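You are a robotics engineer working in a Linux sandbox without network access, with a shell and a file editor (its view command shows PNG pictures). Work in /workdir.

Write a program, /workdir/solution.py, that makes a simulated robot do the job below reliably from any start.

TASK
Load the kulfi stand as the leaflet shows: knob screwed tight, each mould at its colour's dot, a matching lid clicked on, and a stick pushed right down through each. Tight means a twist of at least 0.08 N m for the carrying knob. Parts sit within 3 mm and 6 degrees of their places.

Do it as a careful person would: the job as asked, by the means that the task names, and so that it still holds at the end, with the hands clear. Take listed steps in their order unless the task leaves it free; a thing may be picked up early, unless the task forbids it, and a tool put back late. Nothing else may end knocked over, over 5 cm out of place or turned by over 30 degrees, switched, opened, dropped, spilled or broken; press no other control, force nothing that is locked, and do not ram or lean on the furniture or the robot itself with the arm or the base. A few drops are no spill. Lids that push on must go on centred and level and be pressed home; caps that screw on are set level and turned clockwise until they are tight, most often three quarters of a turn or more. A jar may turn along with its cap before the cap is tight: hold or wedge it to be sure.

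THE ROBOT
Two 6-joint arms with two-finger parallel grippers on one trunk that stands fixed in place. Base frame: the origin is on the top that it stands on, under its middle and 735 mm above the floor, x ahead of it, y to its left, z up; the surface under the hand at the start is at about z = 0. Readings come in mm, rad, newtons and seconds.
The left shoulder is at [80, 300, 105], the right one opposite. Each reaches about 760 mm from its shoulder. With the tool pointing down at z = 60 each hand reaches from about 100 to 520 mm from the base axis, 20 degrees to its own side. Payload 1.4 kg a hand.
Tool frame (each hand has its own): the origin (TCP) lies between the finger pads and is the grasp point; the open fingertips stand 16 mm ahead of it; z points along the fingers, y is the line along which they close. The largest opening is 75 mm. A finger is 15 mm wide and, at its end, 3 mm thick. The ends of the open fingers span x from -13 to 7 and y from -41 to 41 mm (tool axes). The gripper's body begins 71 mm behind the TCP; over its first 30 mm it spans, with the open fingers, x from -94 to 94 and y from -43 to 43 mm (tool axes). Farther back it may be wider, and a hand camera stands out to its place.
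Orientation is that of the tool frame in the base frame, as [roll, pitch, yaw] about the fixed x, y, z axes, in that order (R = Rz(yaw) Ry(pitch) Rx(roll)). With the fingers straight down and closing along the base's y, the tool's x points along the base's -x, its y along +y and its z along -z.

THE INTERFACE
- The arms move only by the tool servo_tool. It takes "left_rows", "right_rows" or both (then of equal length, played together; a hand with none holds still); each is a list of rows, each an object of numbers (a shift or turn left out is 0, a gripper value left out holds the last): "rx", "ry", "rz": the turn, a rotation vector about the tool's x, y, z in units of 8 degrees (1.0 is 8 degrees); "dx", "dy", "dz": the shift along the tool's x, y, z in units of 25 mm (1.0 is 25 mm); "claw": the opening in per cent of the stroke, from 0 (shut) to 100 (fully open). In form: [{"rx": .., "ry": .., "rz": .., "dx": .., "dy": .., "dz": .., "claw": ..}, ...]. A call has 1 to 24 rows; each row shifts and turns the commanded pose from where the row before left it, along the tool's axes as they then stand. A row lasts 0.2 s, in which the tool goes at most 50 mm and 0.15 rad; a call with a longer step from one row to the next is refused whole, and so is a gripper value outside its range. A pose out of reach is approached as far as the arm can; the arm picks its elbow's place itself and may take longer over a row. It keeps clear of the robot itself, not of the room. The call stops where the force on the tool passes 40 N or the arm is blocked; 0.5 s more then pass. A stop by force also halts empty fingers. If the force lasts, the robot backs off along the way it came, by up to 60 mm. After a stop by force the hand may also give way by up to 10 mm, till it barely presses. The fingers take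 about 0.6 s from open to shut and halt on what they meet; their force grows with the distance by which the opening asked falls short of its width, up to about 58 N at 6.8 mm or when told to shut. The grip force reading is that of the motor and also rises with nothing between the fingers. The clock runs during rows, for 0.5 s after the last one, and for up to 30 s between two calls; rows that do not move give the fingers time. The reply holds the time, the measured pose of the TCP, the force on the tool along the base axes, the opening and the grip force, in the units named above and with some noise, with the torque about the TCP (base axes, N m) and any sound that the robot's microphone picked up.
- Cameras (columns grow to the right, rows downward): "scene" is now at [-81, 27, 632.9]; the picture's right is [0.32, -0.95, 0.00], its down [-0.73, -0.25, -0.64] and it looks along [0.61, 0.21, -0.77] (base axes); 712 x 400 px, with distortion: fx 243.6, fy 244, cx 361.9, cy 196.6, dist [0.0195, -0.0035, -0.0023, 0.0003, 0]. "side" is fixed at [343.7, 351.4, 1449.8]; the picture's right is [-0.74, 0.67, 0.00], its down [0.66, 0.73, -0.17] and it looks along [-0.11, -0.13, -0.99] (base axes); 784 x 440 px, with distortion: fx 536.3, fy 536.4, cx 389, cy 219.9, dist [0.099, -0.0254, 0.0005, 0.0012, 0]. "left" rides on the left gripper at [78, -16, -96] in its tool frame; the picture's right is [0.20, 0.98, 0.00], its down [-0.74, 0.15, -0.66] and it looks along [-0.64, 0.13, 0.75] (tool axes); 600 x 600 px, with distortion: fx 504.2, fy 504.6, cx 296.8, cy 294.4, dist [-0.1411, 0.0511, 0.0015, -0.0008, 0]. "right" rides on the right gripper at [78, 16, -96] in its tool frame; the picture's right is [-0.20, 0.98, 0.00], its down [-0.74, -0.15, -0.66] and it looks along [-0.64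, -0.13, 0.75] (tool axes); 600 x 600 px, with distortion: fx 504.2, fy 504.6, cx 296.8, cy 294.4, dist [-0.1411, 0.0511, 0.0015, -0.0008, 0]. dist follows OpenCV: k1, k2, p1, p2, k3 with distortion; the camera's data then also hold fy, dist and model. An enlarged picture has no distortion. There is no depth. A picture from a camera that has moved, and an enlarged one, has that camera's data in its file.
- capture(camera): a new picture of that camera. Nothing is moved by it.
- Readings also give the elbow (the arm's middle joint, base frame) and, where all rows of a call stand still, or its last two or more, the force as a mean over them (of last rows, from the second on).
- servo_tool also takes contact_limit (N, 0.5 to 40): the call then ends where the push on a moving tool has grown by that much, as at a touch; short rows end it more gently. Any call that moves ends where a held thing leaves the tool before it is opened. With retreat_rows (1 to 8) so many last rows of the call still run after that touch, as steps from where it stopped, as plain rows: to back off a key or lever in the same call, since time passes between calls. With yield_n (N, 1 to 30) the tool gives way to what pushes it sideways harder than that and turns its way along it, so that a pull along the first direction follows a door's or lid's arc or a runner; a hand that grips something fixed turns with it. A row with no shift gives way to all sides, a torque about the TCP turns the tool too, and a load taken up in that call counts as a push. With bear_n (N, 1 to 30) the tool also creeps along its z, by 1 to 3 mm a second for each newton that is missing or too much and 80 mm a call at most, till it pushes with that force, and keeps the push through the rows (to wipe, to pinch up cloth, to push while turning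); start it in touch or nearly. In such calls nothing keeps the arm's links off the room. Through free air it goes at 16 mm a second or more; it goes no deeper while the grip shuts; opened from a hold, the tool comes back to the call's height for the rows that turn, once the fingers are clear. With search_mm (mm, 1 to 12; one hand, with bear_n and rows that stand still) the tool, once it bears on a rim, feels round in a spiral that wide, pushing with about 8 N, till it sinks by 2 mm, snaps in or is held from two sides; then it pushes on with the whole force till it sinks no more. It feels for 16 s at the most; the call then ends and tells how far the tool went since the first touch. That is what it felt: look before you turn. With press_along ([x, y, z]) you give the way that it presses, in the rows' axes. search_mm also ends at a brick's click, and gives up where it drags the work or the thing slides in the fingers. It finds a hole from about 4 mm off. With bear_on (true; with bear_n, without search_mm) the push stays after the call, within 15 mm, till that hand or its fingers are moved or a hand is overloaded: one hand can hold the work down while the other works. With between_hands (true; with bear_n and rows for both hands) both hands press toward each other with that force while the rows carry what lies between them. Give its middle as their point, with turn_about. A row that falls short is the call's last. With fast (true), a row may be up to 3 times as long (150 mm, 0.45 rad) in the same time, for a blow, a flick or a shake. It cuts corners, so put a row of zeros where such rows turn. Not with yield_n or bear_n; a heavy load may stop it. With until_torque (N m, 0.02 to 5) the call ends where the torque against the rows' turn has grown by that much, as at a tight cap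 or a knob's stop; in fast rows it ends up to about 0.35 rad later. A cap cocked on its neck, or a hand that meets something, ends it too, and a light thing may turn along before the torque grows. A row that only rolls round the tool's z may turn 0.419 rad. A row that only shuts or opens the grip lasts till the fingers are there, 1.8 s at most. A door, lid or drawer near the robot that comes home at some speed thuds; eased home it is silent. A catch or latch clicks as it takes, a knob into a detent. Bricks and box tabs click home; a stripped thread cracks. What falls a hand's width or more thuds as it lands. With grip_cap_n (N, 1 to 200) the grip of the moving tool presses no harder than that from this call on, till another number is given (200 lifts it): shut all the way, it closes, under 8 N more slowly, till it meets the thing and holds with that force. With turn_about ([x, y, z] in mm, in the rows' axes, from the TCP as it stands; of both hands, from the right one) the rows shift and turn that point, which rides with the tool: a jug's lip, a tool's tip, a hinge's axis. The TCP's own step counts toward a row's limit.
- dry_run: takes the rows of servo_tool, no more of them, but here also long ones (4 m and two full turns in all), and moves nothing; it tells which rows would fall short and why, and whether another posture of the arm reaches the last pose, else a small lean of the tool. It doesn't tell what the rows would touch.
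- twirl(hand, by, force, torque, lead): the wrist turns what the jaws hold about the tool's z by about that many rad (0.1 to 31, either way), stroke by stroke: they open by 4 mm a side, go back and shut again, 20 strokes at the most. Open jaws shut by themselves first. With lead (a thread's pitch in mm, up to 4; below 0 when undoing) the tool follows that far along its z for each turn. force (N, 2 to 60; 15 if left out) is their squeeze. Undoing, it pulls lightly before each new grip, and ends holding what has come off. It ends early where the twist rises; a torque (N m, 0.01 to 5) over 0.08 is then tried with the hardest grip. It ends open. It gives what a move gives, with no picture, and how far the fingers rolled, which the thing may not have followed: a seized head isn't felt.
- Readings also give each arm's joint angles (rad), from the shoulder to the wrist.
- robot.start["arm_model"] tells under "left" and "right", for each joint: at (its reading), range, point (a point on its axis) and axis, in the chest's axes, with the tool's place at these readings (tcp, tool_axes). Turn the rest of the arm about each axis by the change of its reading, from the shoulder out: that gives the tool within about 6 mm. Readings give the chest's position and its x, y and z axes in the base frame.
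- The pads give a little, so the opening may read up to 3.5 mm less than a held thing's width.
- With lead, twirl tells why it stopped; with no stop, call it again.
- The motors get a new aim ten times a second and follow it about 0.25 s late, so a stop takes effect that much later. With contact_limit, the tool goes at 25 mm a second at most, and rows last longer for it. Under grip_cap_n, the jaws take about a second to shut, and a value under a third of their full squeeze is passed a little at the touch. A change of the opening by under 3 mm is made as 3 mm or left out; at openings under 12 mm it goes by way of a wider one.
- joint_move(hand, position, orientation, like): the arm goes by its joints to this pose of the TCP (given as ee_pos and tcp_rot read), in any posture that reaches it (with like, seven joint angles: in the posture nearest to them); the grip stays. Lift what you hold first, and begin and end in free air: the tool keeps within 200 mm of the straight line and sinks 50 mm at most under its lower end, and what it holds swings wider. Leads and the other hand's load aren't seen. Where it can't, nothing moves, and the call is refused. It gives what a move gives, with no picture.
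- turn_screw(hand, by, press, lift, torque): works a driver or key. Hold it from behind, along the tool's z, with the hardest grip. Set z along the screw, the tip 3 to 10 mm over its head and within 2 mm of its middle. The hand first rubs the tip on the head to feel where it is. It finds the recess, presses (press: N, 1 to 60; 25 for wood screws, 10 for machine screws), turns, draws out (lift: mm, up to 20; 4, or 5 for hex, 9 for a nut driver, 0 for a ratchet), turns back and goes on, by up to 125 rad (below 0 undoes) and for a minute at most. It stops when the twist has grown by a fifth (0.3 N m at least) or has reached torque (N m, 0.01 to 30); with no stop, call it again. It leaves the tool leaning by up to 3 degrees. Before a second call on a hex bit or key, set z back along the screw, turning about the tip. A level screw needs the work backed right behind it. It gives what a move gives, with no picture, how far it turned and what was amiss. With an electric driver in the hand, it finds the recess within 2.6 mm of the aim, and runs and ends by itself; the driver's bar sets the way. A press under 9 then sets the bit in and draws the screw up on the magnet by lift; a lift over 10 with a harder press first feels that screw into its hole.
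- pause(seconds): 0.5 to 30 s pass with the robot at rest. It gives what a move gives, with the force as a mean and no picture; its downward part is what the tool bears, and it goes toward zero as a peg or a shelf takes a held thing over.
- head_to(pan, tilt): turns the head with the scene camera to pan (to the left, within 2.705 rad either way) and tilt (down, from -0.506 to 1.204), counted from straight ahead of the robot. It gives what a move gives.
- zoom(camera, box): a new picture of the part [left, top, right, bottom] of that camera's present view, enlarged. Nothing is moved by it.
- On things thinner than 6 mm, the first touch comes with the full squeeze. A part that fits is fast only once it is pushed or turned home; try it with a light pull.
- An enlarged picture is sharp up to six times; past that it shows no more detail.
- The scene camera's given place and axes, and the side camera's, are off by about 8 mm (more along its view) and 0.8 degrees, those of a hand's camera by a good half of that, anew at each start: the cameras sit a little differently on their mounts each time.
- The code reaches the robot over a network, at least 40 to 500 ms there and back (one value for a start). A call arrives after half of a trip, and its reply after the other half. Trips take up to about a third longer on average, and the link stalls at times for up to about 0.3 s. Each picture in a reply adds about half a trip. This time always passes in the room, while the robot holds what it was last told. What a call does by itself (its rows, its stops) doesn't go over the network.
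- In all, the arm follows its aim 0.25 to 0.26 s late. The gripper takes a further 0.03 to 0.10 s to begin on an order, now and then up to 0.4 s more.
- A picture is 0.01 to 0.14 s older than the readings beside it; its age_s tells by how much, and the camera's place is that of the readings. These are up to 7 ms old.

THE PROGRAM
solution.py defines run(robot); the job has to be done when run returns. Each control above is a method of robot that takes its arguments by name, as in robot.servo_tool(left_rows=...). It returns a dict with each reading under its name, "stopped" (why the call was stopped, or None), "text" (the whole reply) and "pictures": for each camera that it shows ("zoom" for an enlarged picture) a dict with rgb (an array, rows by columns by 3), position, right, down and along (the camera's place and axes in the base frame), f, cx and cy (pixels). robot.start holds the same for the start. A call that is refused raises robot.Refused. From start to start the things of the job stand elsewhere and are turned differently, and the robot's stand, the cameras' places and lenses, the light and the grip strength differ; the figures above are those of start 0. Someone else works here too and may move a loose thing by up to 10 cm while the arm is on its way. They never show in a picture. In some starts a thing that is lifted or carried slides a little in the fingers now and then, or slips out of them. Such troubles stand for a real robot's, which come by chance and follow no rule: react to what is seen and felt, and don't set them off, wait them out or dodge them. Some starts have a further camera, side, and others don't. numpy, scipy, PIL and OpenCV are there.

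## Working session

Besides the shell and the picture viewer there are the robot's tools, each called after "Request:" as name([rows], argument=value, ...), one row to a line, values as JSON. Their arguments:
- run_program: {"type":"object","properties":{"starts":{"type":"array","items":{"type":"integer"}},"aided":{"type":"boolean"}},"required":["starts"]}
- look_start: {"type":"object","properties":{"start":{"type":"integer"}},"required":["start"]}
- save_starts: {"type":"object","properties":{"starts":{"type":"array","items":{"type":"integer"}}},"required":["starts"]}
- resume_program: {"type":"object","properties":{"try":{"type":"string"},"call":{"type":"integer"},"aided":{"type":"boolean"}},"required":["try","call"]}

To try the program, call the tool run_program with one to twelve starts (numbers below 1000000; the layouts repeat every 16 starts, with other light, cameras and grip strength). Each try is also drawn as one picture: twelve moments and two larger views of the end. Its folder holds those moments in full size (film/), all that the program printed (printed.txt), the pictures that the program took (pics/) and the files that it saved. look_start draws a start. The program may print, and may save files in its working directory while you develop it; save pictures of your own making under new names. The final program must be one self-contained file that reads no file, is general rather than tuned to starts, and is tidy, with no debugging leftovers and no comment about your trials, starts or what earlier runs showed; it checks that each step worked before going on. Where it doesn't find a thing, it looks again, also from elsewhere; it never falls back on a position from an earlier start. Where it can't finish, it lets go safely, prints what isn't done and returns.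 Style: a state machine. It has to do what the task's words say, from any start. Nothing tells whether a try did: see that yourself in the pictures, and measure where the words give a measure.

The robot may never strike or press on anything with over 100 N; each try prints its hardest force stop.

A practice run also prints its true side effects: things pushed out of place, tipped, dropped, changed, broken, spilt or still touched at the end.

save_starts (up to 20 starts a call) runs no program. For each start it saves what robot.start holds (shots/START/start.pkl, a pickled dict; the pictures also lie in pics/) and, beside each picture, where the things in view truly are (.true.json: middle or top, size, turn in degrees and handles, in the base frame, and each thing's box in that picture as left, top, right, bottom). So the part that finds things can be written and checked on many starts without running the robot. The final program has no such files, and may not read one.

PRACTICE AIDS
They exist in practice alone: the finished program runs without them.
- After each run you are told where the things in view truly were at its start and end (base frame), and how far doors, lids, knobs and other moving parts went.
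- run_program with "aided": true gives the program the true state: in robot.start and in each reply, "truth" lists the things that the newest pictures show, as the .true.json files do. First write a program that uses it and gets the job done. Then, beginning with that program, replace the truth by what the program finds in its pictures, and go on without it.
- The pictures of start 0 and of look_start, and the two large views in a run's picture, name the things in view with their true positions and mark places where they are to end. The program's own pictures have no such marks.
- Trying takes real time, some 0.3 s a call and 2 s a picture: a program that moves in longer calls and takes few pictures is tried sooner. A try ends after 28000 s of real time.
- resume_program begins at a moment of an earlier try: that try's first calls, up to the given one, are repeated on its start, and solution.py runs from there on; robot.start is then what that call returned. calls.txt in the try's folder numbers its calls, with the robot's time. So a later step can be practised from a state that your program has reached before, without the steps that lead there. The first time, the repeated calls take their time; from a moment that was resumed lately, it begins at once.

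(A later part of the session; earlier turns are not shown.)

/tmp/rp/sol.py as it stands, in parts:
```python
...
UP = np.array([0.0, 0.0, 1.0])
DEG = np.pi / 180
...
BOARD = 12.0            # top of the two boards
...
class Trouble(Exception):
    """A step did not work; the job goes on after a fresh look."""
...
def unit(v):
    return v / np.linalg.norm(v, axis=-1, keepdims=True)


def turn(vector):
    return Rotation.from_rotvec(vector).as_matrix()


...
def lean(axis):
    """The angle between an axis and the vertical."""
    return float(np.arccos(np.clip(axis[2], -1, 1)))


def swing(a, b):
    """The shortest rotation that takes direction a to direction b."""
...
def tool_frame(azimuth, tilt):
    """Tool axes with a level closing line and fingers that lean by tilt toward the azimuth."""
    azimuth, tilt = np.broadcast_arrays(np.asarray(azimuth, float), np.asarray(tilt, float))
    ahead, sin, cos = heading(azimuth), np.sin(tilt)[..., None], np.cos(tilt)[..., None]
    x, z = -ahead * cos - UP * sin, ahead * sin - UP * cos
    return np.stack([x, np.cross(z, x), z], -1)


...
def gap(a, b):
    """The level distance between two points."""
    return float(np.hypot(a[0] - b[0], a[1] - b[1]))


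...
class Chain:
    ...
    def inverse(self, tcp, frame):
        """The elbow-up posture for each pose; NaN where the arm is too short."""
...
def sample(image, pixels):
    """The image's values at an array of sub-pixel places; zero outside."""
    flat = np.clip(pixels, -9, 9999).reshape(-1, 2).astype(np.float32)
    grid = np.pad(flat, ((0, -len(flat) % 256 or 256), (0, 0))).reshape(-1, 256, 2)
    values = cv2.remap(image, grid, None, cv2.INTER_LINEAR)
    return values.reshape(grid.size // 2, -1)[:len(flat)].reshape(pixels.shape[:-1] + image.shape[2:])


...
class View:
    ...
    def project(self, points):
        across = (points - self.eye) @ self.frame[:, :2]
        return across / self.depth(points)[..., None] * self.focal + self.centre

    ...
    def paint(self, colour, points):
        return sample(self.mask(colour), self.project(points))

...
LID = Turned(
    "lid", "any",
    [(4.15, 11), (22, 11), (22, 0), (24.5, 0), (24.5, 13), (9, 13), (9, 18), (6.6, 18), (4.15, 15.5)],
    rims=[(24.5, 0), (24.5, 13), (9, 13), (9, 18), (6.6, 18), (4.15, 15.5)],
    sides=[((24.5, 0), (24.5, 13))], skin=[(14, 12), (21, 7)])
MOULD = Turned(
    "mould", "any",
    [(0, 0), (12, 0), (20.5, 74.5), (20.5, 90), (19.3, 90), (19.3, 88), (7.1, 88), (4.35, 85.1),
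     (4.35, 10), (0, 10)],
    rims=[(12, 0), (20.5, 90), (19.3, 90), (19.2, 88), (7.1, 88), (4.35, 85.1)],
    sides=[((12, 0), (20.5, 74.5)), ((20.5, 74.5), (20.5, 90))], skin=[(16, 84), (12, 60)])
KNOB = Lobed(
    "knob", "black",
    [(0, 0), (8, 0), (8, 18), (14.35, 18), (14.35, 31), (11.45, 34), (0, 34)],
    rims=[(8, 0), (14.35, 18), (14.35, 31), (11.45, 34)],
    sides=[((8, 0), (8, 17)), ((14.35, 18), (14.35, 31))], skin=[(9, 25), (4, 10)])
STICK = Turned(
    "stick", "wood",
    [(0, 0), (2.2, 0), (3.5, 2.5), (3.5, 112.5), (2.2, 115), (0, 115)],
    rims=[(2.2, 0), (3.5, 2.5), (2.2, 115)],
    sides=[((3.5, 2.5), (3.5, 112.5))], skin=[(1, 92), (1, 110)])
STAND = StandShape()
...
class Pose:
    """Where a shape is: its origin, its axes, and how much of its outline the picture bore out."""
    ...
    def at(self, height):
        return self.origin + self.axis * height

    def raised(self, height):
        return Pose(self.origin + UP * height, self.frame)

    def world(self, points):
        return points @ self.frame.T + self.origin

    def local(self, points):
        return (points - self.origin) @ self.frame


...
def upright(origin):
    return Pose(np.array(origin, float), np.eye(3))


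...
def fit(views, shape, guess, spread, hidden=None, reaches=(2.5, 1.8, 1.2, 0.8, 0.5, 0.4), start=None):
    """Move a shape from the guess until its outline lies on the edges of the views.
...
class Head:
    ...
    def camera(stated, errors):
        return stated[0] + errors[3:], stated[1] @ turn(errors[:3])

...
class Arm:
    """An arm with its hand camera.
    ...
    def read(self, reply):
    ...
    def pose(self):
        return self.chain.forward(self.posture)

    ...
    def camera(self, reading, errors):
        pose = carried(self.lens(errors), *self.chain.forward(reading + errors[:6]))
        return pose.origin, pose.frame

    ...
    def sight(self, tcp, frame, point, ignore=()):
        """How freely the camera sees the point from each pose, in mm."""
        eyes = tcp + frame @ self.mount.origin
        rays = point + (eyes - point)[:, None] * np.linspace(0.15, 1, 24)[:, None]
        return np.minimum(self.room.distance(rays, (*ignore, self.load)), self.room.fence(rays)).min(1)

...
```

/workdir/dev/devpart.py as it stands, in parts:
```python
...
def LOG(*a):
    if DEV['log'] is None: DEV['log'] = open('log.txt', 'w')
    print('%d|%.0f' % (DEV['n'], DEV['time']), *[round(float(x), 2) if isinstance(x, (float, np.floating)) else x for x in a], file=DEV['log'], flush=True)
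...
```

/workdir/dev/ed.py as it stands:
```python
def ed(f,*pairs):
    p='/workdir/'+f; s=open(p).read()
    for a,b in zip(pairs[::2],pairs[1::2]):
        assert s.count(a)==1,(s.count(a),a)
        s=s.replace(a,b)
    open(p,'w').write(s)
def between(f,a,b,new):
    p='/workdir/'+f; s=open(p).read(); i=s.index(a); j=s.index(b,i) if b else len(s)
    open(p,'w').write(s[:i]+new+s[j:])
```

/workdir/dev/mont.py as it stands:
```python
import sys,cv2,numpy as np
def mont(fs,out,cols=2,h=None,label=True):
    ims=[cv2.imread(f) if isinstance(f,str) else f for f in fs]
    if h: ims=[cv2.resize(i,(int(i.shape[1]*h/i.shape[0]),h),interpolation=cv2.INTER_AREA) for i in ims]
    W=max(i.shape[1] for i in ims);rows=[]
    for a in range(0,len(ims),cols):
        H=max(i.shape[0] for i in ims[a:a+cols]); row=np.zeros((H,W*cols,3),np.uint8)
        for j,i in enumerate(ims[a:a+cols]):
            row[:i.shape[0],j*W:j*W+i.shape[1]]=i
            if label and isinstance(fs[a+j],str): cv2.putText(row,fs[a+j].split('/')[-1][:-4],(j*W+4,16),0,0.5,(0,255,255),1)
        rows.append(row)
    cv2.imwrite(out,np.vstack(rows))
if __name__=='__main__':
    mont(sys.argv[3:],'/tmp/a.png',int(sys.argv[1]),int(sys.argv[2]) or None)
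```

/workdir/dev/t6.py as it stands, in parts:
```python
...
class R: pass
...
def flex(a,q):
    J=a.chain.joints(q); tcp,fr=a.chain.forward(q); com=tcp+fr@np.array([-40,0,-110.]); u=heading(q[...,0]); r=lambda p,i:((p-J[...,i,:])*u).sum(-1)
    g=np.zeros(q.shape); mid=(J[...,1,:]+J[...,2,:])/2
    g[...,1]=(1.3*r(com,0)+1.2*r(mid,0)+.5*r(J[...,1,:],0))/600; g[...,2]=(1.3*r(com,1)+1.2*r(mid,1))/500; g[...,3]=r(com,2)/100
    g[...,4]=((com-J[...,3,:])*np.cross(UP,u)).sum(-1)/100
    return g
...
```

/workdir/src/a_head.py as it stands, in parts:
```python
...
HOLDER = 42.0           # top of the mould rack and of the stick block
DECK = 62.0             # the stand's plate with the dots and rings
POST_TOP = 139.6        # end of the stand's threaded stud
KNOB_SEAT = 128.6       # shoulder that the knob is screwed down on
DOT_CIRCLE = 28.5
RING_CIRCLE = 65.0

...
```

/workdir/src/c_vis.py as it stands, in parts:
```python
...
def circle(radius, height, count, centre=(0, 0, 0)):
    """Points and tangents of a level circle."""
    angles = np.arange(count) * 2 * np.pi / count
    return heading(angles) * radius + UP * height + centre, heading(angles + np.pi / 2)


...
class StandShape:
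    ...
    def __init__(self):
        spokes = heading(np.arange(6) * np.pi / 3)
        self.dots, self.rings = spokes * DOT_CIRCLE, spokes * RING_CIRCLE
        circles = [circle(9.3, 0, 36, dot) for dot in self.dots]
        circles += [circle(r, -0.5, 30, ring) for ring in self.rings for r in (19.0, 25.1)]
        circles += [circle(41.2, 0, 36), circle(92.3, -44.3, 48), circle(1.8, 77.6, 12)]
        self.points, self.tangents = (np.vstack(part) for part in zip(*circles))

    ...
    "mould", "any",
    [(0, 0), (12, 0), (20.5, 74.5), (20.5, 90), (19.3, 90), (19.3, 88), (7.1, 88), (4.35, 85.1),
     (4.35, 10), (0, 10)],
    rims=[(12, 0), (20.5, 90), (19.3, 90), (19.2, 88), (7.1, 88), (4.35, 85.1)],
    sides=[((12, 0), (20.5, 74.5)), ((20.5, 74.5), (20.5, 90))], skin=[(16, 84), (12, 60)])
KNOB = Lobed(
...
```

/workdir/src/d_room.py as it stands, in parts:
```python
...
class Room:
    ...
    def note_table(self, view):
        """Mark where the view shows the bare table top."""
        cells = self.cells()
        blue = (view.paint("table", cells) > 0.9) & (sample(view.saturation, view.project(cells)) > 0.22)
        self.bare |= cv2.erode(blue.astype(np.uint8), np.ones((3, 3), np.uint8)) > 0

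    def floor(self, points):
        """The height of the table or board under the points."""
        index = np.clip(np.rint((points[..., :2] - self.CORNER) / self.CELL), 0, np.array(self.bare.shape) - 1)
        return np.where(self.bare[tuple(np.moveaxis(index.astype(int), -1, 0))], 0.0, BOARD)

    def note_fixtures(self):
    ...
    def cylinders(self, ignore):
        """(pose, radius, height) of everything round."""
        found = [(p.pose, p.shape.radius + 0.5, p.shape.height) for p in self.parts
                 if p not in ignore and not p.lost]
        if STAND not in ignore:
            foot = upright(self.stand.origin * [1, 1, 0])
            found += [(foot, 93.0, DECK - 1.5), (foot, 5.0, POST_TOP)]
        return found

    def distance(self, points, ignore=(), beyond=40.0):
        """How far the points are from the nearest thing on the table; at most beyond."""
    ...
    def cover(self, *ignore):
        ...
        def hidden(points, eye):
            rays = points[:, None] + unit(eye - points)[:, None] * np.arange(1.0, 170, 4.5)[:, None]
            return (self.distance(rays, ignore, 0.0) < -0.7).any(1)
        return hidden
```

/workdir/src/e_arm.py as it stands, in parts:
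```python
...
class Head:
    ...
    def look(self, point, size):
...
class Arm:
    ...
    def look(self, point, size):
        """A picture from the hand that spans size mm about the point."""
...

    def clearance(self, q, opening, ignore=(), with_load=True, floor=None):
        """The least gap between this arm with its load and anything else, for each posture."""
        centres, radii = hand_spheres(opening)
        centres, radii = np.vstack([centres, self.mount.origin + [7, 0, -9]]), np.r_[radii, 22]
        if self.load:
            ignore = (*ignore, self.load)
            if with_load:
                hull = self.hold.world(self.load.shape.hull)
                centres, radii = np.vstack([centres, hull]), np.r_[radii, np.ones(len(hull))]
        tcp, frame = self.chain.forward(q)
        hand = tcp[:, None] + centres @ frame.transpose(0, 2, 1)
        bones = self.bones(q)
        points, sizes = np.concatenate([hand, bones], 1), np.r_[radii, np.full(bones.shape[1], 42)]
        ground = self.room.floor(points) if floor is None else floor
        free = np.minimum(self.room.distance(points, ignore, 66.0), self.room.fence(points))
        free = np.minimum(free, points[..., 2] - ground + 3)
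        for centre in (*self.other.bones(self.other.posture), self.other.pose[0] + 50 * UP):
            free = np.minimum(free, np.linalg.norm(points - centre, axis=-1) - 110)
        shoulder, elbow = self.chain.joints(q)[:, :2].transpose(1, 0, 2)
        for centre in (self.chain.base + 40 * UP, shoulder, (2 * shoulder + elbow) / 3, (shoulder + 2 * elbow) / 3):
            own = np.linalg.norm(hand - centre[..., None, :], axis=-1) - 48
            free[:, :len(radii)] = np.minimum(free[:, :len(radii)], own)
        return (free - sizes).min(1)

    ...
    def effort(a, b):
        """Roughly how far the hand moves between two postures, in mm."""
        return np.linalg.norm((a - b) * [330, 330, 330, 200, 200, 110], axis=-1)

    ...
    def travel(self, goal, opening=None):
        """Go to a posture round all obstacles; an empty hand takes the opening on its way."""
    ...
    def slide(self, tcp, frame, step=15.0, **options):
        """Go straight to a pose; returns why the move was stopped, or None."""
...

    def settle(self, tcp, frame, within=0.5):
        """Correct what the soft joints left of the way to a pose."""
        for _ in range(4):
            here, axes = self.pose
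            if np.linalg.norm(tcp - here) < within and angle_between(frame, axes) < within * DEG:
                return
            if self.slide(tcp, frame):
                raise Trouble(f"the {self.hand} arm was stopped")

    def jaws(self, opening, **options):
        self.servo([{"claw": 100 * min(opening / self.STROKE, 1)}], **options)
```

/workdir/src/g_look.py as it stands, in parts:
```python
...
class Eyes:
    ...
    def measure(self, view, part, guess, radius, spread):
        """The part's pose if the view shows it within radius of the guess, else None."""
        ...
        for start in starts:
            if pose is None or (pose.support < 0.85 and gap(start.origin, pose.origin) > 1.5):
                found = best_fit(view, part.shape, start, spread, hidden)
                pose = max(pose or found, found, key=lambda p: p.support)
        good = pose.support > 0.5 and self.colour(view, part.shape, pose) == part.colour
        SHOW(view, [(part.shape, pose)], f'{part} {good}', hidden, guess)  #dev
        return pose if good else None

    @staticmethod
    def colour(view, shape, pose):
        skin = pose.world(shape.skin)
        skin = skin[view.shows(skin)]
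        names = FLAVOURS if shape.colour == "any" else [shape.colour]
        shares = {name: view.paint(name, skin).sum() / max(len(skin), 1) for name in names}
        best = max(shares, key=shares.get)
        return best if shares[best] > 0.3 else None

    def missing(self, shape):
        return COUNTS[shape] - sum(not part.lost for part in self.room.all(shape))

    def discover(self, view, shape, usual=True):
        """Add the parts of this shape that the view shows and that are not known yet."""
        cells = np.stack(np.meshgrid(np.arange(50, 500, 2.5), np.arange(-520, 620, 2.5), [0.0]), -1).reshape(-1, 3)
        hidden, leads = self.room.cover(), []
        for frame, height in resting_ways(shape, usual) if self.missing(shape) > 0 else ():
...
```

```bash
cd /workdir && cat > dev/u1.py <<'E'
exec(open('/workdir/dev/t6.py').read().split('OUT=')[0]); exec('def flex'+open('/workdir/dev/t6.py').read().split('def flex')[1].split('for useflex')[0])
D={}
for s in (7,12,1):
    S=pickle.load(open(f'/workdir/runs/009_start{s}/sight.pkl','rb')); st=pickle.load(open(f'/workdir/runs/009_start{s}/rec.pkl','rb'))[2]
    rb=R(); rb.start=st; T=st['truth']
    for h in ('left','right'):
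        a=Arm(rb,h,None); L=[]
        for x in S:
            if x[0]!=h: continue
            if x[2]=='stand': L.append(('stand',x[1],np.zeros(3),x[3],x[4])); continue
            n,H,o=x[2]; c=o+UP*H/2; t=min(T,key=lambda t:np.linalg.norm(c-t['centre']))
            if np.linalg.norm(c-t['centre'])<30 and t['tilt']<2: L.append((n.split()[-1],x[1],np.array(t['centre'])+UP*H*.4,x[3],x[4]))
        D[s,h]=(a,np.array([l[0] for l in L]),*[np.array([l[i] for l in L]) for i in (1,2,3,4)])
        print(s,h,len(L))
keys=list(D)
def solve(use,verbose=False):
    # per arm: 12 errors,1 focal,4 flex ; per start: stand x,y,yaw, base xyz,yaw ; shared: deck, scale stand,mould,lid,knob, flex4
    def res(x,raw=False):
        out=[];R_=[]; sh=x[-9:]
        for i,k in enumerate(keys):
            a,kind,q,P,seen,AX=D[k]; p=x[i*17:i*17+17]; ps=x[17*6+(i//2)*7:][:7]
            G=flex(a,q); fl=(sh[5:9]*('f' in use)+p[13:17]*('F' in use))
            eye,fr=a.camera(q+G*np.r_[0,fl,0]*DEG,p[:12]*Arm.SPREAD)
            if 'b' in use: B=turn(UP*ps[6]*DEG); eye=eye@B.T+ps[3:6]; fr=B@fr
            W=P.copy(); isS=kind=='stand'; W[isS]=[ps[0],ps[1],62+sh[0]]
            sc=1+np.select([isS,kind=='mould',kind=='lid'],sh[1:4],sh[4])/100
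            off=np.einsum('ni,nij->nj',W-eye,fr)-seen*sc[:,None]*[1,1,1+p[12]/100*('z' in use)]; u=unit(seen); d=(off*u).sum(1); lat=off-d[:,None]*u
            tw=Rotation.from_matrix(fr[isS]@AX[isS]@turn(UP*ps[2]*DEG).T).as_rotvec()/DEG
            R_.append((lat,d,tw,kind)); out+=[p[:12],p[12:13]/1,p[13:17]/1,lat.ravel()/0.4,d/1.3,tw.ravel()/0.15,ps[3:7]/[10,10,3,2]]
        if raw: return R_
        return np.concatenate(out+[sh/[3,2,2,1,3,2,2,2,2]])
    x=np.zeros(17*6+21+9)
    for j,s in enumerate((7,12,1)):
        kn=[t for t in pickle.load(open(f'/workdir/runs/009_start{s}/rec.pkl','rb'))[2]['truth'] if 'knob' in t['name']][0]['centre']
        x[102+7*j:105+7*j]=kn[0]-87,kn[1]-120,30
    sol=least_squares(res,x,loss='soft_l1',max_nfev=60); x=sol.x
    print(use,'cost %.1f'%sol.cost,'shared',x[-9:])
    for i,(k,(lat,d,tw,kind)) in enumerate(zip(keys,res(x,True))):
        p=x[i*17:i*17+17]
        print('  ',k,'lat %.2f d %.2f tw %.2f'%(lat.std(),d.std(),tw.std()),'off',p[:6]*2,'rot',p[6:9]*.4,'sh',p[9:12]*4,p[12:] if verbose else '', x[102+(i//2)*7:][:7] if i%2 else '')
for use in sys.argv[1:]: solve(use,'F' in use or 'z' in use)
E
python3 dev/u1.py n b bf bfz bfF
```

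```text
7 left 22
7 right 8
12 left 19
12 right 8
1 left 15
1 right 8
n cost 757.1 shared [ 5.12 -0.85  0.15  0.34 -0.13  0.    0.    0.    0.  ]
   (7, 'left') lat 2.53 d 3.66 tw 0.30 off [ 0.78  1.7  -0.63  1.68 -0.31  2.23] rot [0.11 1.2  0.95] sh [-5.07 -8.29 -4.48]  
   (7, 'right') lat 0.60 d 0.84 tw 0.17 off [ 0.71 -0.75  0.05  0.95 -1.76  1.9 ] rot [-0.29  0.03 -0.02] sh [-0.22 -0.98  0.08]  [ 278.28 -194.12   31.33    0.     -0.     -0.     -0.  ]
   (12, 'left') lat 2.11 d 1.70 tw 0.14 off [-0.53  1.46 -0.43  1.7   0.9   0.69] rot [-0.02  0.92  0.88] sh [-11.85  -3.08   9.04]  
   (12, 'right') lat 1.33 d 0.84 tw 0.15 off [-1.    0.34 -0.52  3.61 -0.49  3.21] rot [-0.28  0.15  0.09] sh [-1.4  -2.53  7.31]  [ 273.11 -194.94   30.35   -0.     -0.     -0.      0.  ]
   (1, 'left') lat 2.28 d 4.74 tw 0.64 off [-3.8  -0.8  -2.96  0.11  2.74  3.34] rot [ 0.41 -0.14 -0.5 ] sh [ 2.8   7.21 20.2 ]  
   (1, 'right') lat 0.86 d 3.40 tw 0.15 off [-0.54  1.74 -0.83  2.67 -1.51  1.93] rot [-0.   -0.02 -0.16] sh [-3.69  1.77 -2.03]  [ 279.86 -139.37   30.4     0.     -0.     -0.     -0.  ]
b cost 186.1 shared [2.57 1.54 1.53 0.14 0.58 0.   0.   0.   0.  ]
   (7, 'left') lat 0.39 d 0.98 tw 0.53 off [ 1.02  1.07 -0.83  3.34 -0.28  2.29] rot [-0.88  0.61  0.37] sh [ 1.8  -2.93 -2.94]  
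   (7, 'right') lat 0.30 d 0.59 tw 0.15 off [ 1.87 -0.18 -0.42  0.92 -1.72  0.93] rot [-0.37 -0.16 -0.19] sh [ 1.66 -0.08 -3.72]  [ 281.47 -192.17   30.46    6.53    0.96   -1.5    -1.02]
   (12, 'left') lat 0.42 d 0.99 tw 0.40 off [-0.76  0.81  0.13  2.25  0.7   0.65] rot [-0.55  0.67  0.49] sh [-6.42 -1.14  5.24]  
   (12, 'right') lat 0.35 d 0.50 tw 0.10 off [ 0.   -0.17  0.2   3.67 -0.28  1.95] rot [-0.52 -0.17 -0.19] sh [ 1.89 -1.37  1.03]  [ 280.74 -191.61   30.31   11.66   -0.38   -2.29    0.28]
   (1, 'left') lat 0.62 d 2.11 tw 0.30 off [-2.95  0.9  -1.61 -2.34  0.43  0.16] rot [-0.23  0.16  0.24] sh [-2.81 -3.78  4.39]  
   (1, 'right') lat 0.40 d 0.50 tw 0.14 off [-2.04 -0.22 -0.28  4.12 -1.39  0.64] rot [-0.08 -0.25 -0.42] sh [ 0.28  3.3  -1.84]  [ 281.14 -142.3    30.36   -0.33   -4.37   -2.53    2.78]
bf cost 154.1 shared [ 2.75  1.46  1.41  0.03 -0.16  0.51 -0.46  0.7   0.89]
   (7, 'left') lat 0.35 d 0.90 tw 0.46 off [ 1.1  -0.3   0.66  2.45 -0.24  2.26] rot [-0.24  0.58  0.36] sh [ 0.22 -2.57 -2.37]  
   (7, 'right') lat 0.31 d 0.69 tw 0.14 off [ 1.88 -0.5   0.99 -0.23 -1.69  0.9 ] rot [-0.27 -0.18 -0.21] sh [ 0.76  0.03 -5.39]  [ 282.86 -191.31   30.45    6.97    0.7     0.78   -1.02]
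   (12, 'left') lat 0.29 d 0.73 tw 0.37 off [-0.67 -0.63  1.41  1.56  0.58  0.47] rot [-0.16  0.72  0.56] sh [-7.01 -1.2   7.48]  
   (12, 'right') lat 0.28 d 0.54 tw 0.11 off [-0.07 -0.6   1.68  2.56 -0.22  1.91] rot [-0.38 -0.22 -0.24] sh [ 0.73 -1.09 -0.99]  [ 282.12 -190.43   30.24   12.37   -0.11   -0.37    0.31]
   (1, 'left') lat 0.44 d 2.17 tw 0.28 off [-2.79 -0.58 -0.19 -3.09  0.43  0.1 ] rot [0.12 0.18 0.28] sh [-2.99 -3.85  7.11]  
   (1, 'right') lat 0.44 d 0.39 tw 0.13 off [-2.   -0.51  0.99  3.04 -1.4   0.68] rot [ 0.04 -0.24 -0.42] sh [-0.62  3.34 -3.27]  [ 282.76 -141.04   30.4     0.33   -4.23   -0.27    2.73]
bfz cost 153.3 shared [ 2.74  1.46  1.39  0.01 -0.13  0.5  -0.44  0.69  0.9 ]
   (7, 'left') lat 0.35 d 0.90 tw 0.46 off [ 1.09 -0.28  0.62  2.47 -0.24  2.26] rot [-0.25  0.58  0.36] sh [ 0.37 -2.59 -2.45] [ 0.08 -0.    0.   -0.    0.  ] 
   (7, 'right') lat 0.30 d 0.69 tw 0.14 off [ 1.88 -0.5   0.97 -0.22 -1.69  0.9 ] rot [-0.27 -0.18 -0.21] sh [ 0.34 -0.06 -4.82] [-0.31 -0.    0.    0.   -0.  ] [ 282.87 -191.32   30.45    6.99    0.7     0.79   -1.02]
   (12, 'left') lat 0.28 d 0.76 tw 0.37 off [-0.67 -0.6   1.37  1.58  0.58  0.47] rot [-0.15  0.71  0.56] sh [-6.48 -1.26  6.66] [ 0.4 -0.  -0.   0.   0. ] 
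   (12, 'right') lat 0.28 d 0.53 tw 0.11 off [-0.07 -0.59  1.66  2.57 -0.22  1.91] rot [-0.38 -0.22 -0.24] sh [ 0.68 -1.08 -0.95] [-0.03 -0.   -0.   -0.   -0.  ] [ 282.08 -190.41   30.23   12.36   -0.07   -0.41    0.31]
   (1, 'left') lat 0.45 d 2.02 tw 0.27 off [-2.8  -0.59 -0.06 -3.21  0.45  0.12] rot [0.12 0.18 0.27] sh [-3.87 -3.66  7.46] [-0.49 -0.   -0.    0.    0.  ] 
   (1, 'right') lat 0.44 d 0.39 tw 0.13 off [-1.99 -0.51  0.96  3.05 -1.4   0.68] rot [ 0.04 -0.24 -0.42] sh [-0.92  3.26 -2.89] [-0.22  0.    0.   -0.   -0.  ] [ 282.78 -141.06   30.4     0.4    -4.2    -0.32    2.73]
bfF cost 147.2 shared [ 1.55  1.58  1.33  0.02 -0.02  0.34 -0.5   0.65  1.2 ]
   (7, 'left') lat 0.35 d 0.93 tw 0.46 off [ 1.16 -0.35  1.61  2.24 -0.24  2.3 ] rot [-0.34  0.57  0.36] sh [-0.04 -2.57 -3.62] [-0.    0.26 -0.67  0.12 -0.52] 
   (7, 'right') lat 0.29 d 0.57 tw 0.12 off [ 1.82 -0.21  1.   -0.48 -1.67  1.06] rot [-0.22 -0.17 -0.21] sh [ 0.84  0.09 -6.33] [ 0.   -0.23  0.26 -0.31  0.39] [ 282.32 -191.4    30.43    6.26    1.09    0.21   -1.14]
   (12, 'left') lat 0.27 d 0.70 tw 0.38 off [-0.54 -0.92  1.87  1.48  0.56  0.46] rot [-0.09  0.71  0.55] sh [-7.11 -1.2   7.1 ] [ 0.    0.37 -0.26 -0.08  0.08] 
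   (12, 'right') lat 0.28 d 0.46 tw 0.10 off [-0.11 -0.32  1.44  2.39 -0.24  2.05] rot [-0.34 -0.19 -0.22] sh [ 0.85 -1.15 -0.73] [ 0.   -0.16  0.26  0.12 -0.03] [ 281.79 -190.22   30.18   11.54    0.54   -0.7     0.15]
   (1, 'left') lat 0.41 d 2.07 tw 0.26 off [-2.69 -0.9  -0.66 -3.    0.51  0.23] rot [0.21 0.22 0.3 ] sh [-2.54 -3.6   8.96] [-0.    0.34  0.18  0.64  0.06] 
   (1, 'right') lat 0.40 d 0.25 tw 0.11 off [-2.08  0.32  0.65  3.06 -1.39  1.01] rot [ 0.06 -0.21 -0.4 ] sh [-0.33  3.37 -2.93] [-0.   -0.51  0.01 -0.26  0.25] [ 281.42 -141.07   30.32   -1.75   -3.49   -1.06    2.4 ]
```

```bash
cd /workdir && python3 - <<'E'
import sys; sys.path.insert(0,'dev')
from ed import *
ed('src/a_head.py','DECK = 62.0 ','DECK = 64.0 ','POST_TOP = 139.6','POST_TOP = 142.8','KNOB_SEAT = 128.6','KNOB_SEAT = 131.6','DOT_CIRCLE = 28.5','DOT_CIRCLE = 29.0','RING_CIRCLE = 65.0','RING_CIRCLE = 66.0')
ed('src/c_vis.py','circle(9.3, 0, 36, dot)','circle(9.45, 0, 36, dot)','for r in (19.0, 25.1)','for r in (19.3, 25.5)','[circle(41.2, 0, 36), circle(92.3, -44.3, 48), circle(1.8, 77.6, 12)]','[circle(41.8, 0, 36), circle(93.7, -45, 48), circle(1.8, 78.8, 12)]',
'''[(0, 0), (12, 0), (20.5, 74.5), (20.5, 90), (19.3, 90), (19.3, 88), (7.1, 88), (4.35, 85.1),
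     (4.35, 10), (0, 10)],
    rims=[(12, 0), (20.5, 90), (19.3, 90), (19.2, 88), (7.1, 88), (4.35, 85.1)],
    sides=[((12, 0), (20.5, 74.5)), ((20.5, 74.5), (20.5, 90))]''','''[(0, 0), (12.2, 0), (20.8, 74.5), (20.8, 90), (19.6, 90), (19.6, 88), (7.2, 88), (4.4, 85.1),
     (4.4, 10), (0, 10)],
    rims=[(12.2, 0), (20.8, 90), (19.6, 90), (19.5, 88), (7.2, 88), (4.4, 85.1)],
    sides=[((12.2, 0), (20.8, 74.5)), ((20.8, 74.5), (20.8, 90))]''')
ed('src/d_room.py','(foot, 93.0,','(foot, 94.0,')
E
ls runs/009_start7/pics | head -40; python3 dev/mont.py 2 600 start0/pics/000_right.png shots/7/pics/000_left.png
```

```text
000_left.json
000_left.png
000_right.json
000_right.png
000_scene.json
000_scene.png
000_side.json
000_side.png
007_zoom.json
007_zoom.png
008_zoom.json
008_zoom.png
009_zoom.json
009_zoom.png
010_zoom.json
010_zoom.png
011_zoom.json
011_zoom.png
015_zoom.json
015_zoom.png
018_zoom.json
018_zoom.png
020_zoom.json
020_zoom.png
023_zoom.json
023_zoom.png
025_zoom.json
025_zoom.png
028_zoom.json
028_zoom.png
033_zoom.json
033_zoom.png
035_zoom.json
035_zoom.png
038_zoom.json
038_zoom.png
041_zoom.json
041_zoom.png
044_zoom.json
044_zoom.png
```

View /tmp/a.png

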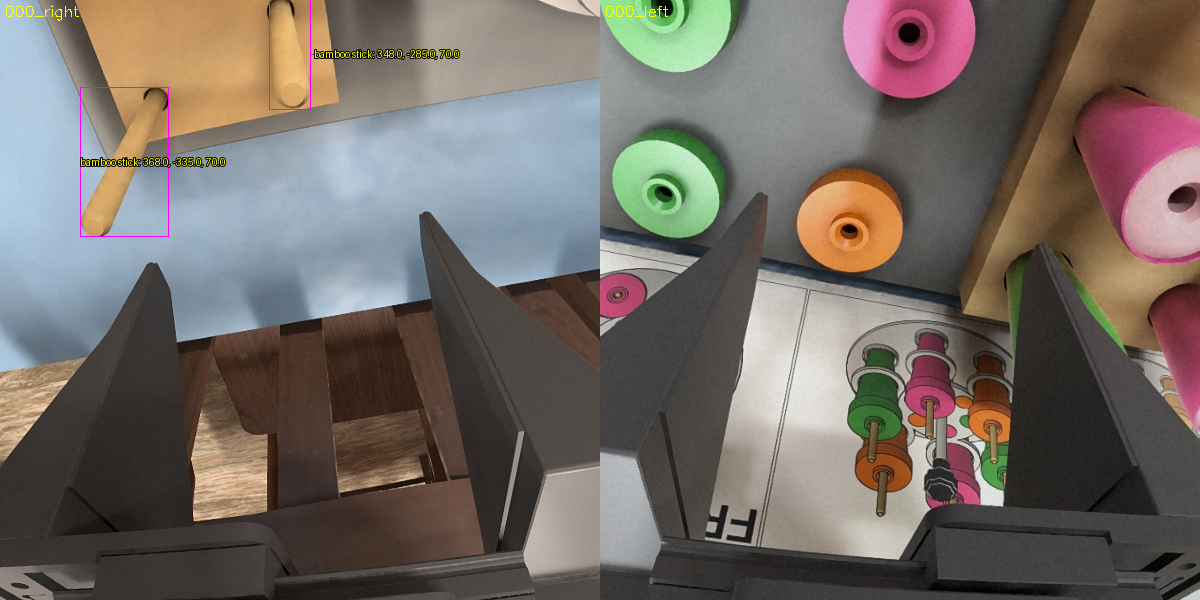

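```bash
cd /workdir && cat > dev/u2.py <<'E'
exec(open('/workdir/dev/t6.py').read().split('OUT=')[0])
def recs(run):
    f=open(glob.glob(f'/workdir/runs/{run}*')[0]+'/rec.pkl','rb'); o=[]
    while True:
        try: o.append(pickle.load(f))
        except Exception: return o
if __name__=='__main__':
  for run in sys.argv[1:]:
    Rr=recs(run); rb=R(); rb.start=Rr[0][2]
    for h in ('right','left')[:1]:
        a=Arm(rb,h,None); p,F=a.pose; qprev=a.reading; print(run,h)
        for n,(name,kw,r) in enumerate(Rr):
            if name=='servo_tool' and h+'_rows' in kw:
                for row in kw[h+'_rows']:
                    p=p+F@np.array([row.get(k,0) for k in('dx','dy','dz')])*25; F=F@turn(np.array([row.get(k,0) for k in('rx','ry','rz')])*8*DEG)
                a.read(r); qc=a.chain.inverse(p,F)
                print(n,'dq',np.round((a.reading-qprev)/DEG).astype(int),'lag',(qc-a.reading)/DEG,'mm',p-a.pose[0],'F',r[h+'_ft_force']); qprev=a.reading
E
python3 dev/u2.py 009_start7 009_start12 009_start1/ 2>&1 | cut -c1-190
```

```text
009_start7 right
3 dq [ 0  0 -5  5  0  0] lag [ 0.06  0.15 -0.59  0.49 -0.    0.06] mm [0.3 0.2 1.9] F [-6.7, 1.0, -4.9]
4 dq [  0 -11   1  -4   0   0] lag [ 0.07 -0.31 -0.04  0.11 -0.14  0.14] mm [-0.76 -0.2   1.4 ] F [2.3, -0.1, 1.6]
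12 dq [ 28 -10  10  -3   0   0] lag [ 0.57  0.07 -0.3  -0.01 -0.45 -0.53] mm [0.35 1.63 1.17] F [2.5, 0.1, 2.3]
14 dq [  2  10  -9   8  -8 -56] lag [ 0.29  0.07 -0.11  0.24 -0.31 -0.26] mm [-0.61  0.1   0.11] F [3.2, 3.4, 2.3]
16 dq [ 22 -22  17  -7 -15   6] lag [ 0.29 -0.36  0.42 -0.39 -0.61  0.23] mm [ 0.68 -0.65 -0.36] F [0.8, 1.0, 1.5]
18 dq [-46  -2   2  -1  46  99] lag [-0.76 -0.24  0.04  0.19  0.48  0.66] mm [-0.3  -1.37  0.57] F [1.6, 0.1, 1.1]
20 dq [ 20  24 -18  10 -13  19] lag [ 0.01  0.35 -0.45  0.43 -0.36  0.3 ] mm [ 0.77 -0.88  0.68] F [-5.1, -3.2, -5.4]
22 dq [  3   5  -4  -1  -8 -48] lag [ 0.08  0.25 -0.2  -0.07 -0.15  0.08] mm [ 1.25  0.5  -0.15] F [-5.0, -2.5, -4.0]
24 dq [-64 -17   7  -6  -2 -19] lag [-0.43 -0.34  0.27 -0.3   0.19  0.31] mm [-0.75 -1.05  0.09] F [-0.1, 0.3, 0.1]
32 dq [-1  0  0  0  2  0] lag [-0.73 -0.14 -0.24 -0.17  0.61  0.36] mm [ 0.23 -1.64  1.79] F [3.2, -1.9, 3.9]
48 dq [ 75  30 -23  -1  -8 -33] lag [ 0.17  0.07 -0.03 -0.19 -0.26 -0.11] mm [ 0.56  0.9  -0.2 ] F [1.8, 1.7, 2.7]
50 dq [-5 -1  2 -2 14 54] lag [-0.25 -0.54  0.24 -0.15  0.31  0.23] mm [-0.21 -1.01  1.88] F [-0.3, 0.1, -0.2]
52 dq [-28 -27  25   6 -16 -68] lag [-0.27 -0.23  0.13  0.14  0.02  0.06] mm [-1.18 -1.08  0.12] F [3.5, 1.7, 4.7]
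54 dq [-20   0   1  -5  14  58] lag [ 0.08 -0.03 -0.17  0.02  0.06 -0.1 ] mm [0.49 0.44 0.86] F [1.3, 1.4, 1.7]
009_start12 right
3 dq [ 0  0 -6  6  0  0] lag [-0.14  0.26 -0.21  0.12 -0.06  0.03] mm [ 0.5 -0.8 -0.2] F [-2.8, -1.0, -5.4]
4 dq [  0 -10   1  -4   0   0] lag [-0.01 -0.57  0.35 -0.43 -0.2  -0.11] mm [-0.09 -0.57  0.8 ] F [1.5, 0.2, 1.0]
12 dq [ 29 -14  13  -2  -1  -1] lag [ 0.29 -0.06  0.15 -0.16 -0.23  0.16] mm [ 0.01  0.25 -0.44] F [2.2, 0.3, 1.4]
14 dq [  1   9  -7   7  -8 -55] lag [ 0.17  0.41 -0.68  0.54 -0.19 -0.26] mm [0.4  0.46 1.4 ] F [0.2, -2.0, -1.5]
16 dq [ 25 -21  14  -4 -16   3] lag [ 0.17  0.    0.06 -0.32 -0.35  0.33] mm [1.08 0.44 0.14] F [3.0, 1.8, 3.5]
18 dq [-51  -2   1  -1  48 105] lag [-0.16 -0.16  0.03 -0.17  0.27  0.05] mm [0.5  0.34 0.58] F [1.7, 1.3, 1.4]
20 dq [ 23  22 -15   5 -15   0] lag [ 0.1   0.29 -0.17 -0.07 -0.26  0.27] mm [ 1.47  0.19 -0.24] F [-5.2, -4.1, -6.7]
22 dq [  3   5  -4   0  -7 -32] lag [ 0.08  0.49 -0.62  0.11 -0.19 -0.3 ] mm [1.87 1.07 0.8 ] F [-5.3, -5.2, -5.8]
24 dq [-65 -13   4  -5  -1 -19] lag [ 0.4  -0.34  0.05 -0.1  -0.39 -0.63] mm [0.23 0.84 0.96] F [1.9, 1.0, -0.6]
32 dq [ 1  0 -1 -3  0 -3] lag [ 0.4   0.12 -0.44  0.03 -0.19 -0.29] mm [1.7  0.4  1.77] F [-4.2, 1.8, -7.1]
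48 dq [ 76  30 -22  -1  -8 -33] lag [ 0.02  0.9  -0.82  0.44 -0.08 -0.15] mm [ 1.47  1.33 -1.53] F [-4.8, -6.8, -5.6]
50 dq [-6 -1  2 -1 14 54] lag [-0.22  0.2  -0.41  0.05  0.37  0.07] mm [1.3  0.57 0.84] F [5.5, 5.2, 2.7]
52 dq [-28 -27  24   5 -15 -68] lag [ 0.26 -0.   -0.09  0.25 -0.5  -0.47] mm [-0.52 -0.3   0.29] F [0.9, 0.0, -0.1]
54 dq [-19  -1   1  -4  12  57] lag [-0.32  0.09 -0.17  0.    0.44  0.59] mm [ 0.6  -0.55  0.49] F [-2.0, 2.2, -2.2]
Traceback (most recent call last):
  File "/workdir/dev/u2.py", line 9, in <module>
    Rr=recs(run); rb=R(); rb.start=Rr[0][2]
  File "/workdir/dev/u2.py", line 3, in recs
    f=open(glob.glob(f'/workdir/runs/{run}*')[0]+'/rec.pkl','rb'); o=[]
NotADirectoryError: [Errno 20] Not a directory: '/workdir/runs/009_start1/log.txt/rec.pkl'
```

```bash
cd /workdir && cat > dev/u3.py <<'E'
exec(open('/workdir/dev/u2.py').read().split("if __name__")[0])
rb=R(); rb.start=recs('009_start7')[0][2]; a=Arm(rb,'right',None)
print(a.chain.low/DEG,a.chain.high/DEG)
for st in ((282,-191),(282,-141),(232,-141)):
  az0=np.arctan2(st[1]+300,st[0]-60)
  for z in (150,160,168):
    az=np.arange(-120,121,30)*DEG
    q=a.chain.inverse(np.tile([*st,z],(len(az),1)).astype(float),tool_frame(az+az0,0))
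    print(st,z,'wrist pitch slack',np.round(np.minimum(q-a.chain.low,a.chain.high-q)[:,3]/DEG,1))
E
python3 dev/u3.py; python3 - <<'E'
import pickle,glob
for f in sorted(glob.glob('/workdir/shots/*/pics/000_side.true.json'))[:1]+sorted(glob.glob('/workdir/shots/*/pics/000_scene.true.json'))[:4]:
    import json; t=json.load(open(f)); t=t if isinstance(t,list) else t.get('things',t); print(f,len(t),sorted(set(x['name'] for x in t)))
E
```

```text
[-148.  -88.  -88. -178.  -88. -118.] [173. 118.  85.  -2.  88. 118.]
(282, -191) 150 wrist pitch slack [6.1 6.7 6.9 6.8 6.7 6.8 6.9 6.7 6.1]
(282, -191) 160 wrist pitch slack [3.9 4.5 4.6 4.5 4.4 4.5 4.6 4.5 3.9]
(282, -191) 168 wrist pitch slack [2.1 2.7 2.8 2.7 2.6 2.7 2.8 2.7 2.1]
(282, -141) 150 wrist pitch slack [6.8 6.9 6.6 6.2 6.  6.2 6.6 6.9 6.8]
(282, -141) 160 wrist pitch slack [4.5 4.6 4.3 3.9 3.7 3.9 4.3 4.6 4.5]
(282, -141) 168 wrist pitch slack [2.7 2.8 2.4 2.  1.8 2.  2.4 2.8 2.7]
(232, -141) 150 wrist pitch slack [5.6 6.4 6.8 6.9 6.9 6.9 6.8 6.4 5.6]
(232, -141) 160 wrist pitch slack [3.3 4.2 4.6 4.6 4.6 4.6 4.6 4.2 3.3]
(232, -141) 168 wrist pitch slack [1.6 2.4 2.7 2.8 2.8 2.8 2.7 2.4 1.6]
/workdir/shots/0/pics/000_side.true.json 16 ['bamboo stick', 'carrying knob', 'mango kulfi mould', 'mould lid', 'pista kulfi mould', 'rose kulfi mould']
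/workdir/shots/0/pics/000_scene.true.json 16 ['bamboo stick', 'carrying knob', 'mango kulfi mould', 'mould lid', 'pista kulfi mould', 'rose kulfi mould']
/workdir/shots/1/pics/000_scene.true.json 16 ['bamboo stick', 'carrying knob', 'mango kulfi mould', 'mould lid', 'pista kulfi mould', 'rose kulfi mould']
/workdir/shots/10/pics/000_scene.true.json 16 ['bamboo stick', 'carrying knob', 'mango kulfi mould', 'mould lid', 'pista kulfi mould', 'rose kulfi mould']
/workdir/shots/11/pics/000_scene.true.json 16 ['bamboo stick', 'carrying knob', 'mango kulfi mould', 'mould lid', 'pista kulfi mould', 'rose kulfi mould']
```

```bash
cd /workdir && cat > src/h_hand.py <<'E'
# ---------------------------------------------------------------- taking and setting down

@dataclass
class Grip:
    """How a part is taken: the point of its axis at height comes to the point pad of the tool."""

    height: float
    pad: tuple
    tilts: tuple        # angles in degrees between the fingers and the part's axis, best first
    width: float
    opening: float
    force: float
    hover: float        # how far above it the hand first looks
    lift: float


GRIPS = {KNOB: Grip(19.5, (0, 0, 0), (0,), 28.7, 46, 30, 45, 30),
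         MOULD: Grip(81, (-2, 0, 0), (20, 25, 15), 41.6, 58, 30, 40, 50),
         LID: Grip(7.5, (0.5, 0, 12.5), (12, 18, 6, 24, 0), 49, 63, 40, 40, 35),
         STICK: Grip(99, (-2, 0, 0), (26, 30, 22), 7, 26, 50, 42, 50)}
SPINS = turn(np.outer(np.arange(0, 360, 7.5) * DEG, UP))


def tool_for(hold, pose):
    """The TCP and tool axes that bring a part with this hold to this pose."""
    frame = pose.frame @ hold.frame.T
    return pose.origin - frame @ hold.origin, frame


def aligned(pose, frame):
    """The same place and axis as pose, with the spin about the axis taken from frame."""
    return Pose(pose.origin, swing(frame[:, 2], pose.axis) @ frame, pose.support)


class Hands:
    """Takes parts and sets them down, with a look before and after each step."""

    def __init__(self, room, eyes):
        self.room, self.eyes = room, eyes

    def rate(self, arm, tcp, frames, rise, opening, ignore, floor=None):
        """A cost for coming down on each tool pose from rise above it; infinite where it can't be done."""
        cost = np.zeros(len(tcp))
        postures, slack = zip(*(arm.postures(tcp + UP * rise * share, frames) for share in (0, 0.3, 0.65, 1)))
        slack = np.min(slack, 0)
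        able = slack > 0.005
        if able.any():
            free = np.min([arm.clearance(q[able], opening, ignore, False, floor) for q in postures], 0)
            cost[able] = np.where(free > 1, 5 * np.maximum(14 - free, 0), np.inf)
        cost += 250 * np.maximum(0.12 - slack, 0) + arm.effort(postures[-1], arm.posture) / 60
        return np.where(able, cost + np.abs(postures[0][:, 5]) * 8, np.inf)

    def plan_grip(self, arm, part):
        """The hold to aim for, and the part's axes turned about its own axis to suit it."""
        grip, pose = GRIPS[part.shape], part.pose
        lying = lean(pose.axis) > 50 * DEG
        point, plans = pose.at(grip.height), []
        floor = 0.0 if point[2] < 24 and pose.world(part.shape.hull)[:, 2].min() < BOARD / 2 else BOARD
        for rank, tilt in enumerate((-45, -50, -55, -60) if lying else grip.tilts):
            axes = tool_frame(0, tilt * DEG).T
            hold = Pose(grip.pad - axes[:, 2] * grip.height, axes)
            frames = pose.frame @ SPINS @ axes.T
            tcp = point - frames @ grip.pad
            cost = self.rate(arm, tcp, frames, grip.hover, grip.opening, [part], floor) + 8 * rank
            cost += 200 * np.abs(frames[:, 2, 1]) + 40 * (arm.sight(tcp, frames, point, [part]) < 2)
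            if floor == 0:
                tips = tcp[:, None] + np.array([[0, 1, 0], [0, -1, 0]]) * (grip.opening / 2 + 2) @ frames.mT
                cost += 6 * (10 - self.room.elbow_room(tips).min(1).clip(0, 10))
            plans.append((cost.min(), hold, pose.frame @ SPINS[cost.argmin()]))
        cost, hold, frame = min(plans, key=lambda plan: plan[0])
        LOG('plan_grip', str(part), 'cost', cost, 'tilt', lean(-hold.axis) / DEG)  #dev
        if cost == np.inf:
            raise Trouble(f"the {arm.hand} hand cannot get at the {part}")
        return hold, frame

    def sight(self, arm, part, radius, spread):
        """Measure a part afresh with the hand camera."""
        shape = part.shape
        view = arm.look(part.pose.world(shape.middle), 2 * max(shape.radius, shape.height / 2.4) + 2 * radius + 25)
        pose = self.eyes.measure(view, part, part.pose, radius, spread)
        if pose is None:
            part.lost = True
            raise Trouble(f"the {part} is not where it was")
        part.pose = aligned(pose, part.pose.frame)

    def take(self, arm, part):
        grip = GRIPS[part.shape]
        for _ in range(3):
            hold, part.pose.frame = self.plan_grip(arm, part)
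            expected = part.pose
            arm.travel(arm.postures(*tool_for(hold, expected.raised(grip.hover)))[0], grip.opening)
            self.sight(arm, part, 20, self.eyes.resting(part, 6))
            if gap(part.pose.origin, expected.origin) < 8:
                break
        arm.settle(*tool_for(hold, part.pose.raised(grip.hover * 0.7)), within=1.2)
        arm.lower(*tool_for(hold, part.pose), touch=14)
        self.sight(arm, part, 4, self.eyes.resting(part, 2))
        tcp, frame = tool_for(hold, part.pose)
        LOG('take off', (tcp - arm.pose[0]) @ frame)  #dev
        if np.linalg.norm(tcp - arm.pose[0]) > 9:
            raise Trouble(f"the hand was stopped short of the {part}")
        arm.settle(tcp, frame, within=0.8)
        tool = Pose(*arm.pose)
        arm.jaws(0, grip_cap_n=grip.force)
        if abs(arm.opening - grip.width + 1.5) > 4:
            raise Trouble(f"the fingers did not close on the {part}")
        arm.load, part.ring = part, None
        arm.hold = Pose(tool.local(part.pose.origin), tool.frame.T @ part.pose.frame)
        arm.hold.origin[1] -= arm.hold.at(grip.height)[1]
        arm.lower(tcp + UP * grip.lift, frame, touch=25)
        self.inspect(arm)

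    def inspect(self, arm):
        """Measure how the part lies in the fingers."""
        part = arm.load
        self.sight(arm, part, 4, (1.0, 2.5, 1.5 * DEG) if part.shape is STICK else (3, 3, 4 * DEG))
        tool = Pose(*arm.pose)
        arm.hold = Pose(tool.local(part.pose.origin), tool.frame.T @ part.pose.frame)
        LOG('hold', arm.hold.at(GRIPS[part.shape].height), arm.hold.axis / DEG)  #dev

    def bring(self, arm, target, hover, ignore):
        """Carry the part to hover above a pose; returns its axes there."""
        part, grip = arm.load, GRIPS[arm.load.shape]
        frames = target.frame @ SPINS @ arm.hold.frame.T
        tcp = target.origin - frames @ arm.hold.origin
        cost = self.rate(arm, tcp, frames, hover, grip.width + 12, ignore, 0.0)
        cost += 40 * (arm.sight(tcp + UP * hover, frames, target.origin + UP * hover * 0.7, [STAND, *ignore]) < 2)
        LOG('bring', str(part), 'cost', cost.min())  #dev
        if cost.min() == np.inf:
            raise Trouble(f"the {arm.hand} hand cannot bring the {part} to its place")
        arm.travel(arm.postures(tcp[cost.argmin()] + UP * hover, frames[cost.argmin()])[0])
        self.inspect(arm)

    def aim(self, arm, target):
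        """The tool pose that brings the held part to the target without spinning it."""
        return tool_for(arm.hold, aligned(target, arm.load.pose.frame))

    def let_go(self, arm, rise):
        """Open the fingers and draw the hand up off the part."""
        part = arm.load
        arm.load = None
        arm.jaws(GRIPS[part.shape].width + 12)
        tcp, frame = arm.pose
        arm.lower(tcp + UP * rise, frame, touch=25)

    def set_down(self, arm, place):
        """Stand the held part on the table."""
        part, target = arm.load, upright(place)
        self.bring(arm, target, 20, [])
        arm.settle(*self.aim(arm, target.raised(6)), within=1)
        arm.lower(*self.aim(arm, target.raised(-0.5)), touch=8)
        self.let_go(arm, GRIPS[part.shape].hover)
        self.sight(arm, part, 8, (6, 3, 3 * DEG))
E
python3 - <<'E'
import sys; sys.path.insert(0,'/workdir/dev')
from ed import *
ed('src/e_arm.py','''    def settle(self, tcp''','''    def lower(self, tcp, frame, touch):
        """Go straight to a pose but stop at a push of touch N; returns how far it fell short."""
        self.slide(tcp, frame, 5.0, contact_limit=touch)
        return float(np.linalg.norm(tcp - self.pose[0]))

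    def settle(self, tcp''')
ed('src/d_room.py','''    def floor(self, points):
        """The height of the table or board under the points."""
        index = np.clip(np.rint((points[..., :2] - self.CORNER) / self.CELL), 0, np.array(self.bare.shape) - 1)
        return np.where(self.bare[tuple(np.moveaxis(index.astype(int), -1, 0))], 0.0, BOARD)
''','''    def elbow_room(self, points):
        """How far the bare table top reaches round each point; parts that rest on it don't count."""
        bare, cells = self.bare.copy(), self.cells()
        for part in self.parts:
            if part.pose.world(part.shape.hull)[:, 2].min() < BOARD / 2 and not part.lost:
                bare |= np.linalg.norm(cells - part.pose.world(part.shape.middle), axis=-1) < 34
        reach = cv2.distanceTransform(bare.astype(np.uint8), cv2.DIST_L2, 5) * self.CELL
        return sample(reach, (points[..., 1::-1] - self.CORNER[::-1]) / self.CELL)
''',
'''        blue = (view.paint("table", cells) > 0.9) & (sample(view.saturation, view.project(cells)) > 0.22)
        self.bare |= cv2.erode(blue.astype(np.uint8), np.ones((3, 3), np.uint8)) > 0''',
'''        blue = (view.paint("table", cells) > 0.9) & (sample(view.saturation, view.project(cells)) > 0.22)
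        self.bare |= cv2.erode(blue.astype(np.uint8), np.ones((3, 3), np.uint8)) > 0''',
'''            return (self.distance(rays, ignore, 0.0) < -0.7).any(1)''','''            return (self.distance(rays, ignore, 0.0) < -0.7).any(1)''')
ed('src/e_arm.py','''        ground = self.room.floor(points) if floor is None else floor
''','','points[..., 2] - ground + 3)','points[..., 2] - floor + 3)','with_load=True, floor=None','with_load=True, floor=BOARD')
ed('src/h_hand.py','ignore, floor=None','ignore, floor')
ed('src/g_look.py','''    @staticmethod
    def colour(''','''    @staticmethod
    def resting(part, level):
        """How far a resting part may be from where it is thought to be, for a fit."""
        if part.shape is STICK:
            return level, 1.5, 1.5 * DEG
        return level, level, (1.5 if lean(part.pose.axis) < 7 * DEG else 4) * DEG

    @staticmethod
    def colour(''')
E
python3 - <<'E'
exec(open('/workdir/dev/lib.py').read())
import cv2
ims=[f'/workdir/runs/009_start{s}/pics/{n}' for s in (7,1) for n in sorted(os.listdir(f'/workdir/runs/009_start{s}/pics')) if n.endswith('zoom.png') and int(n[:3])<12][:]
print(ims)
os.system('python3 dev/mont.py 3 330 '+' '.join(ims[i] for i in (0,3,4,5,8,9)))
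E
```

```text
['/workdir/runs/009_start7/pics/007_zoom.png', '/workdir/runs/009_start7/pics/008_zoom.png', '/workdir/runs/009_start7/pics/009_zoom.png', '/workdir/runs/009_start7/pics/010_zoom.png', '/workdir/runs/009_start7/pics/011_zoom.png', '/workdir/runs/009_start1/pics/007_zoom.png', '/workdir/runs/009_start1/pics/008_zoom.png', '/workdir/runs/009_start1/pics/009_zoom.png', '/workdir/runs/009_start1/pics/010_zoom.png', '/workdir/runs/009_start1/pics/011_zoom.png']
```

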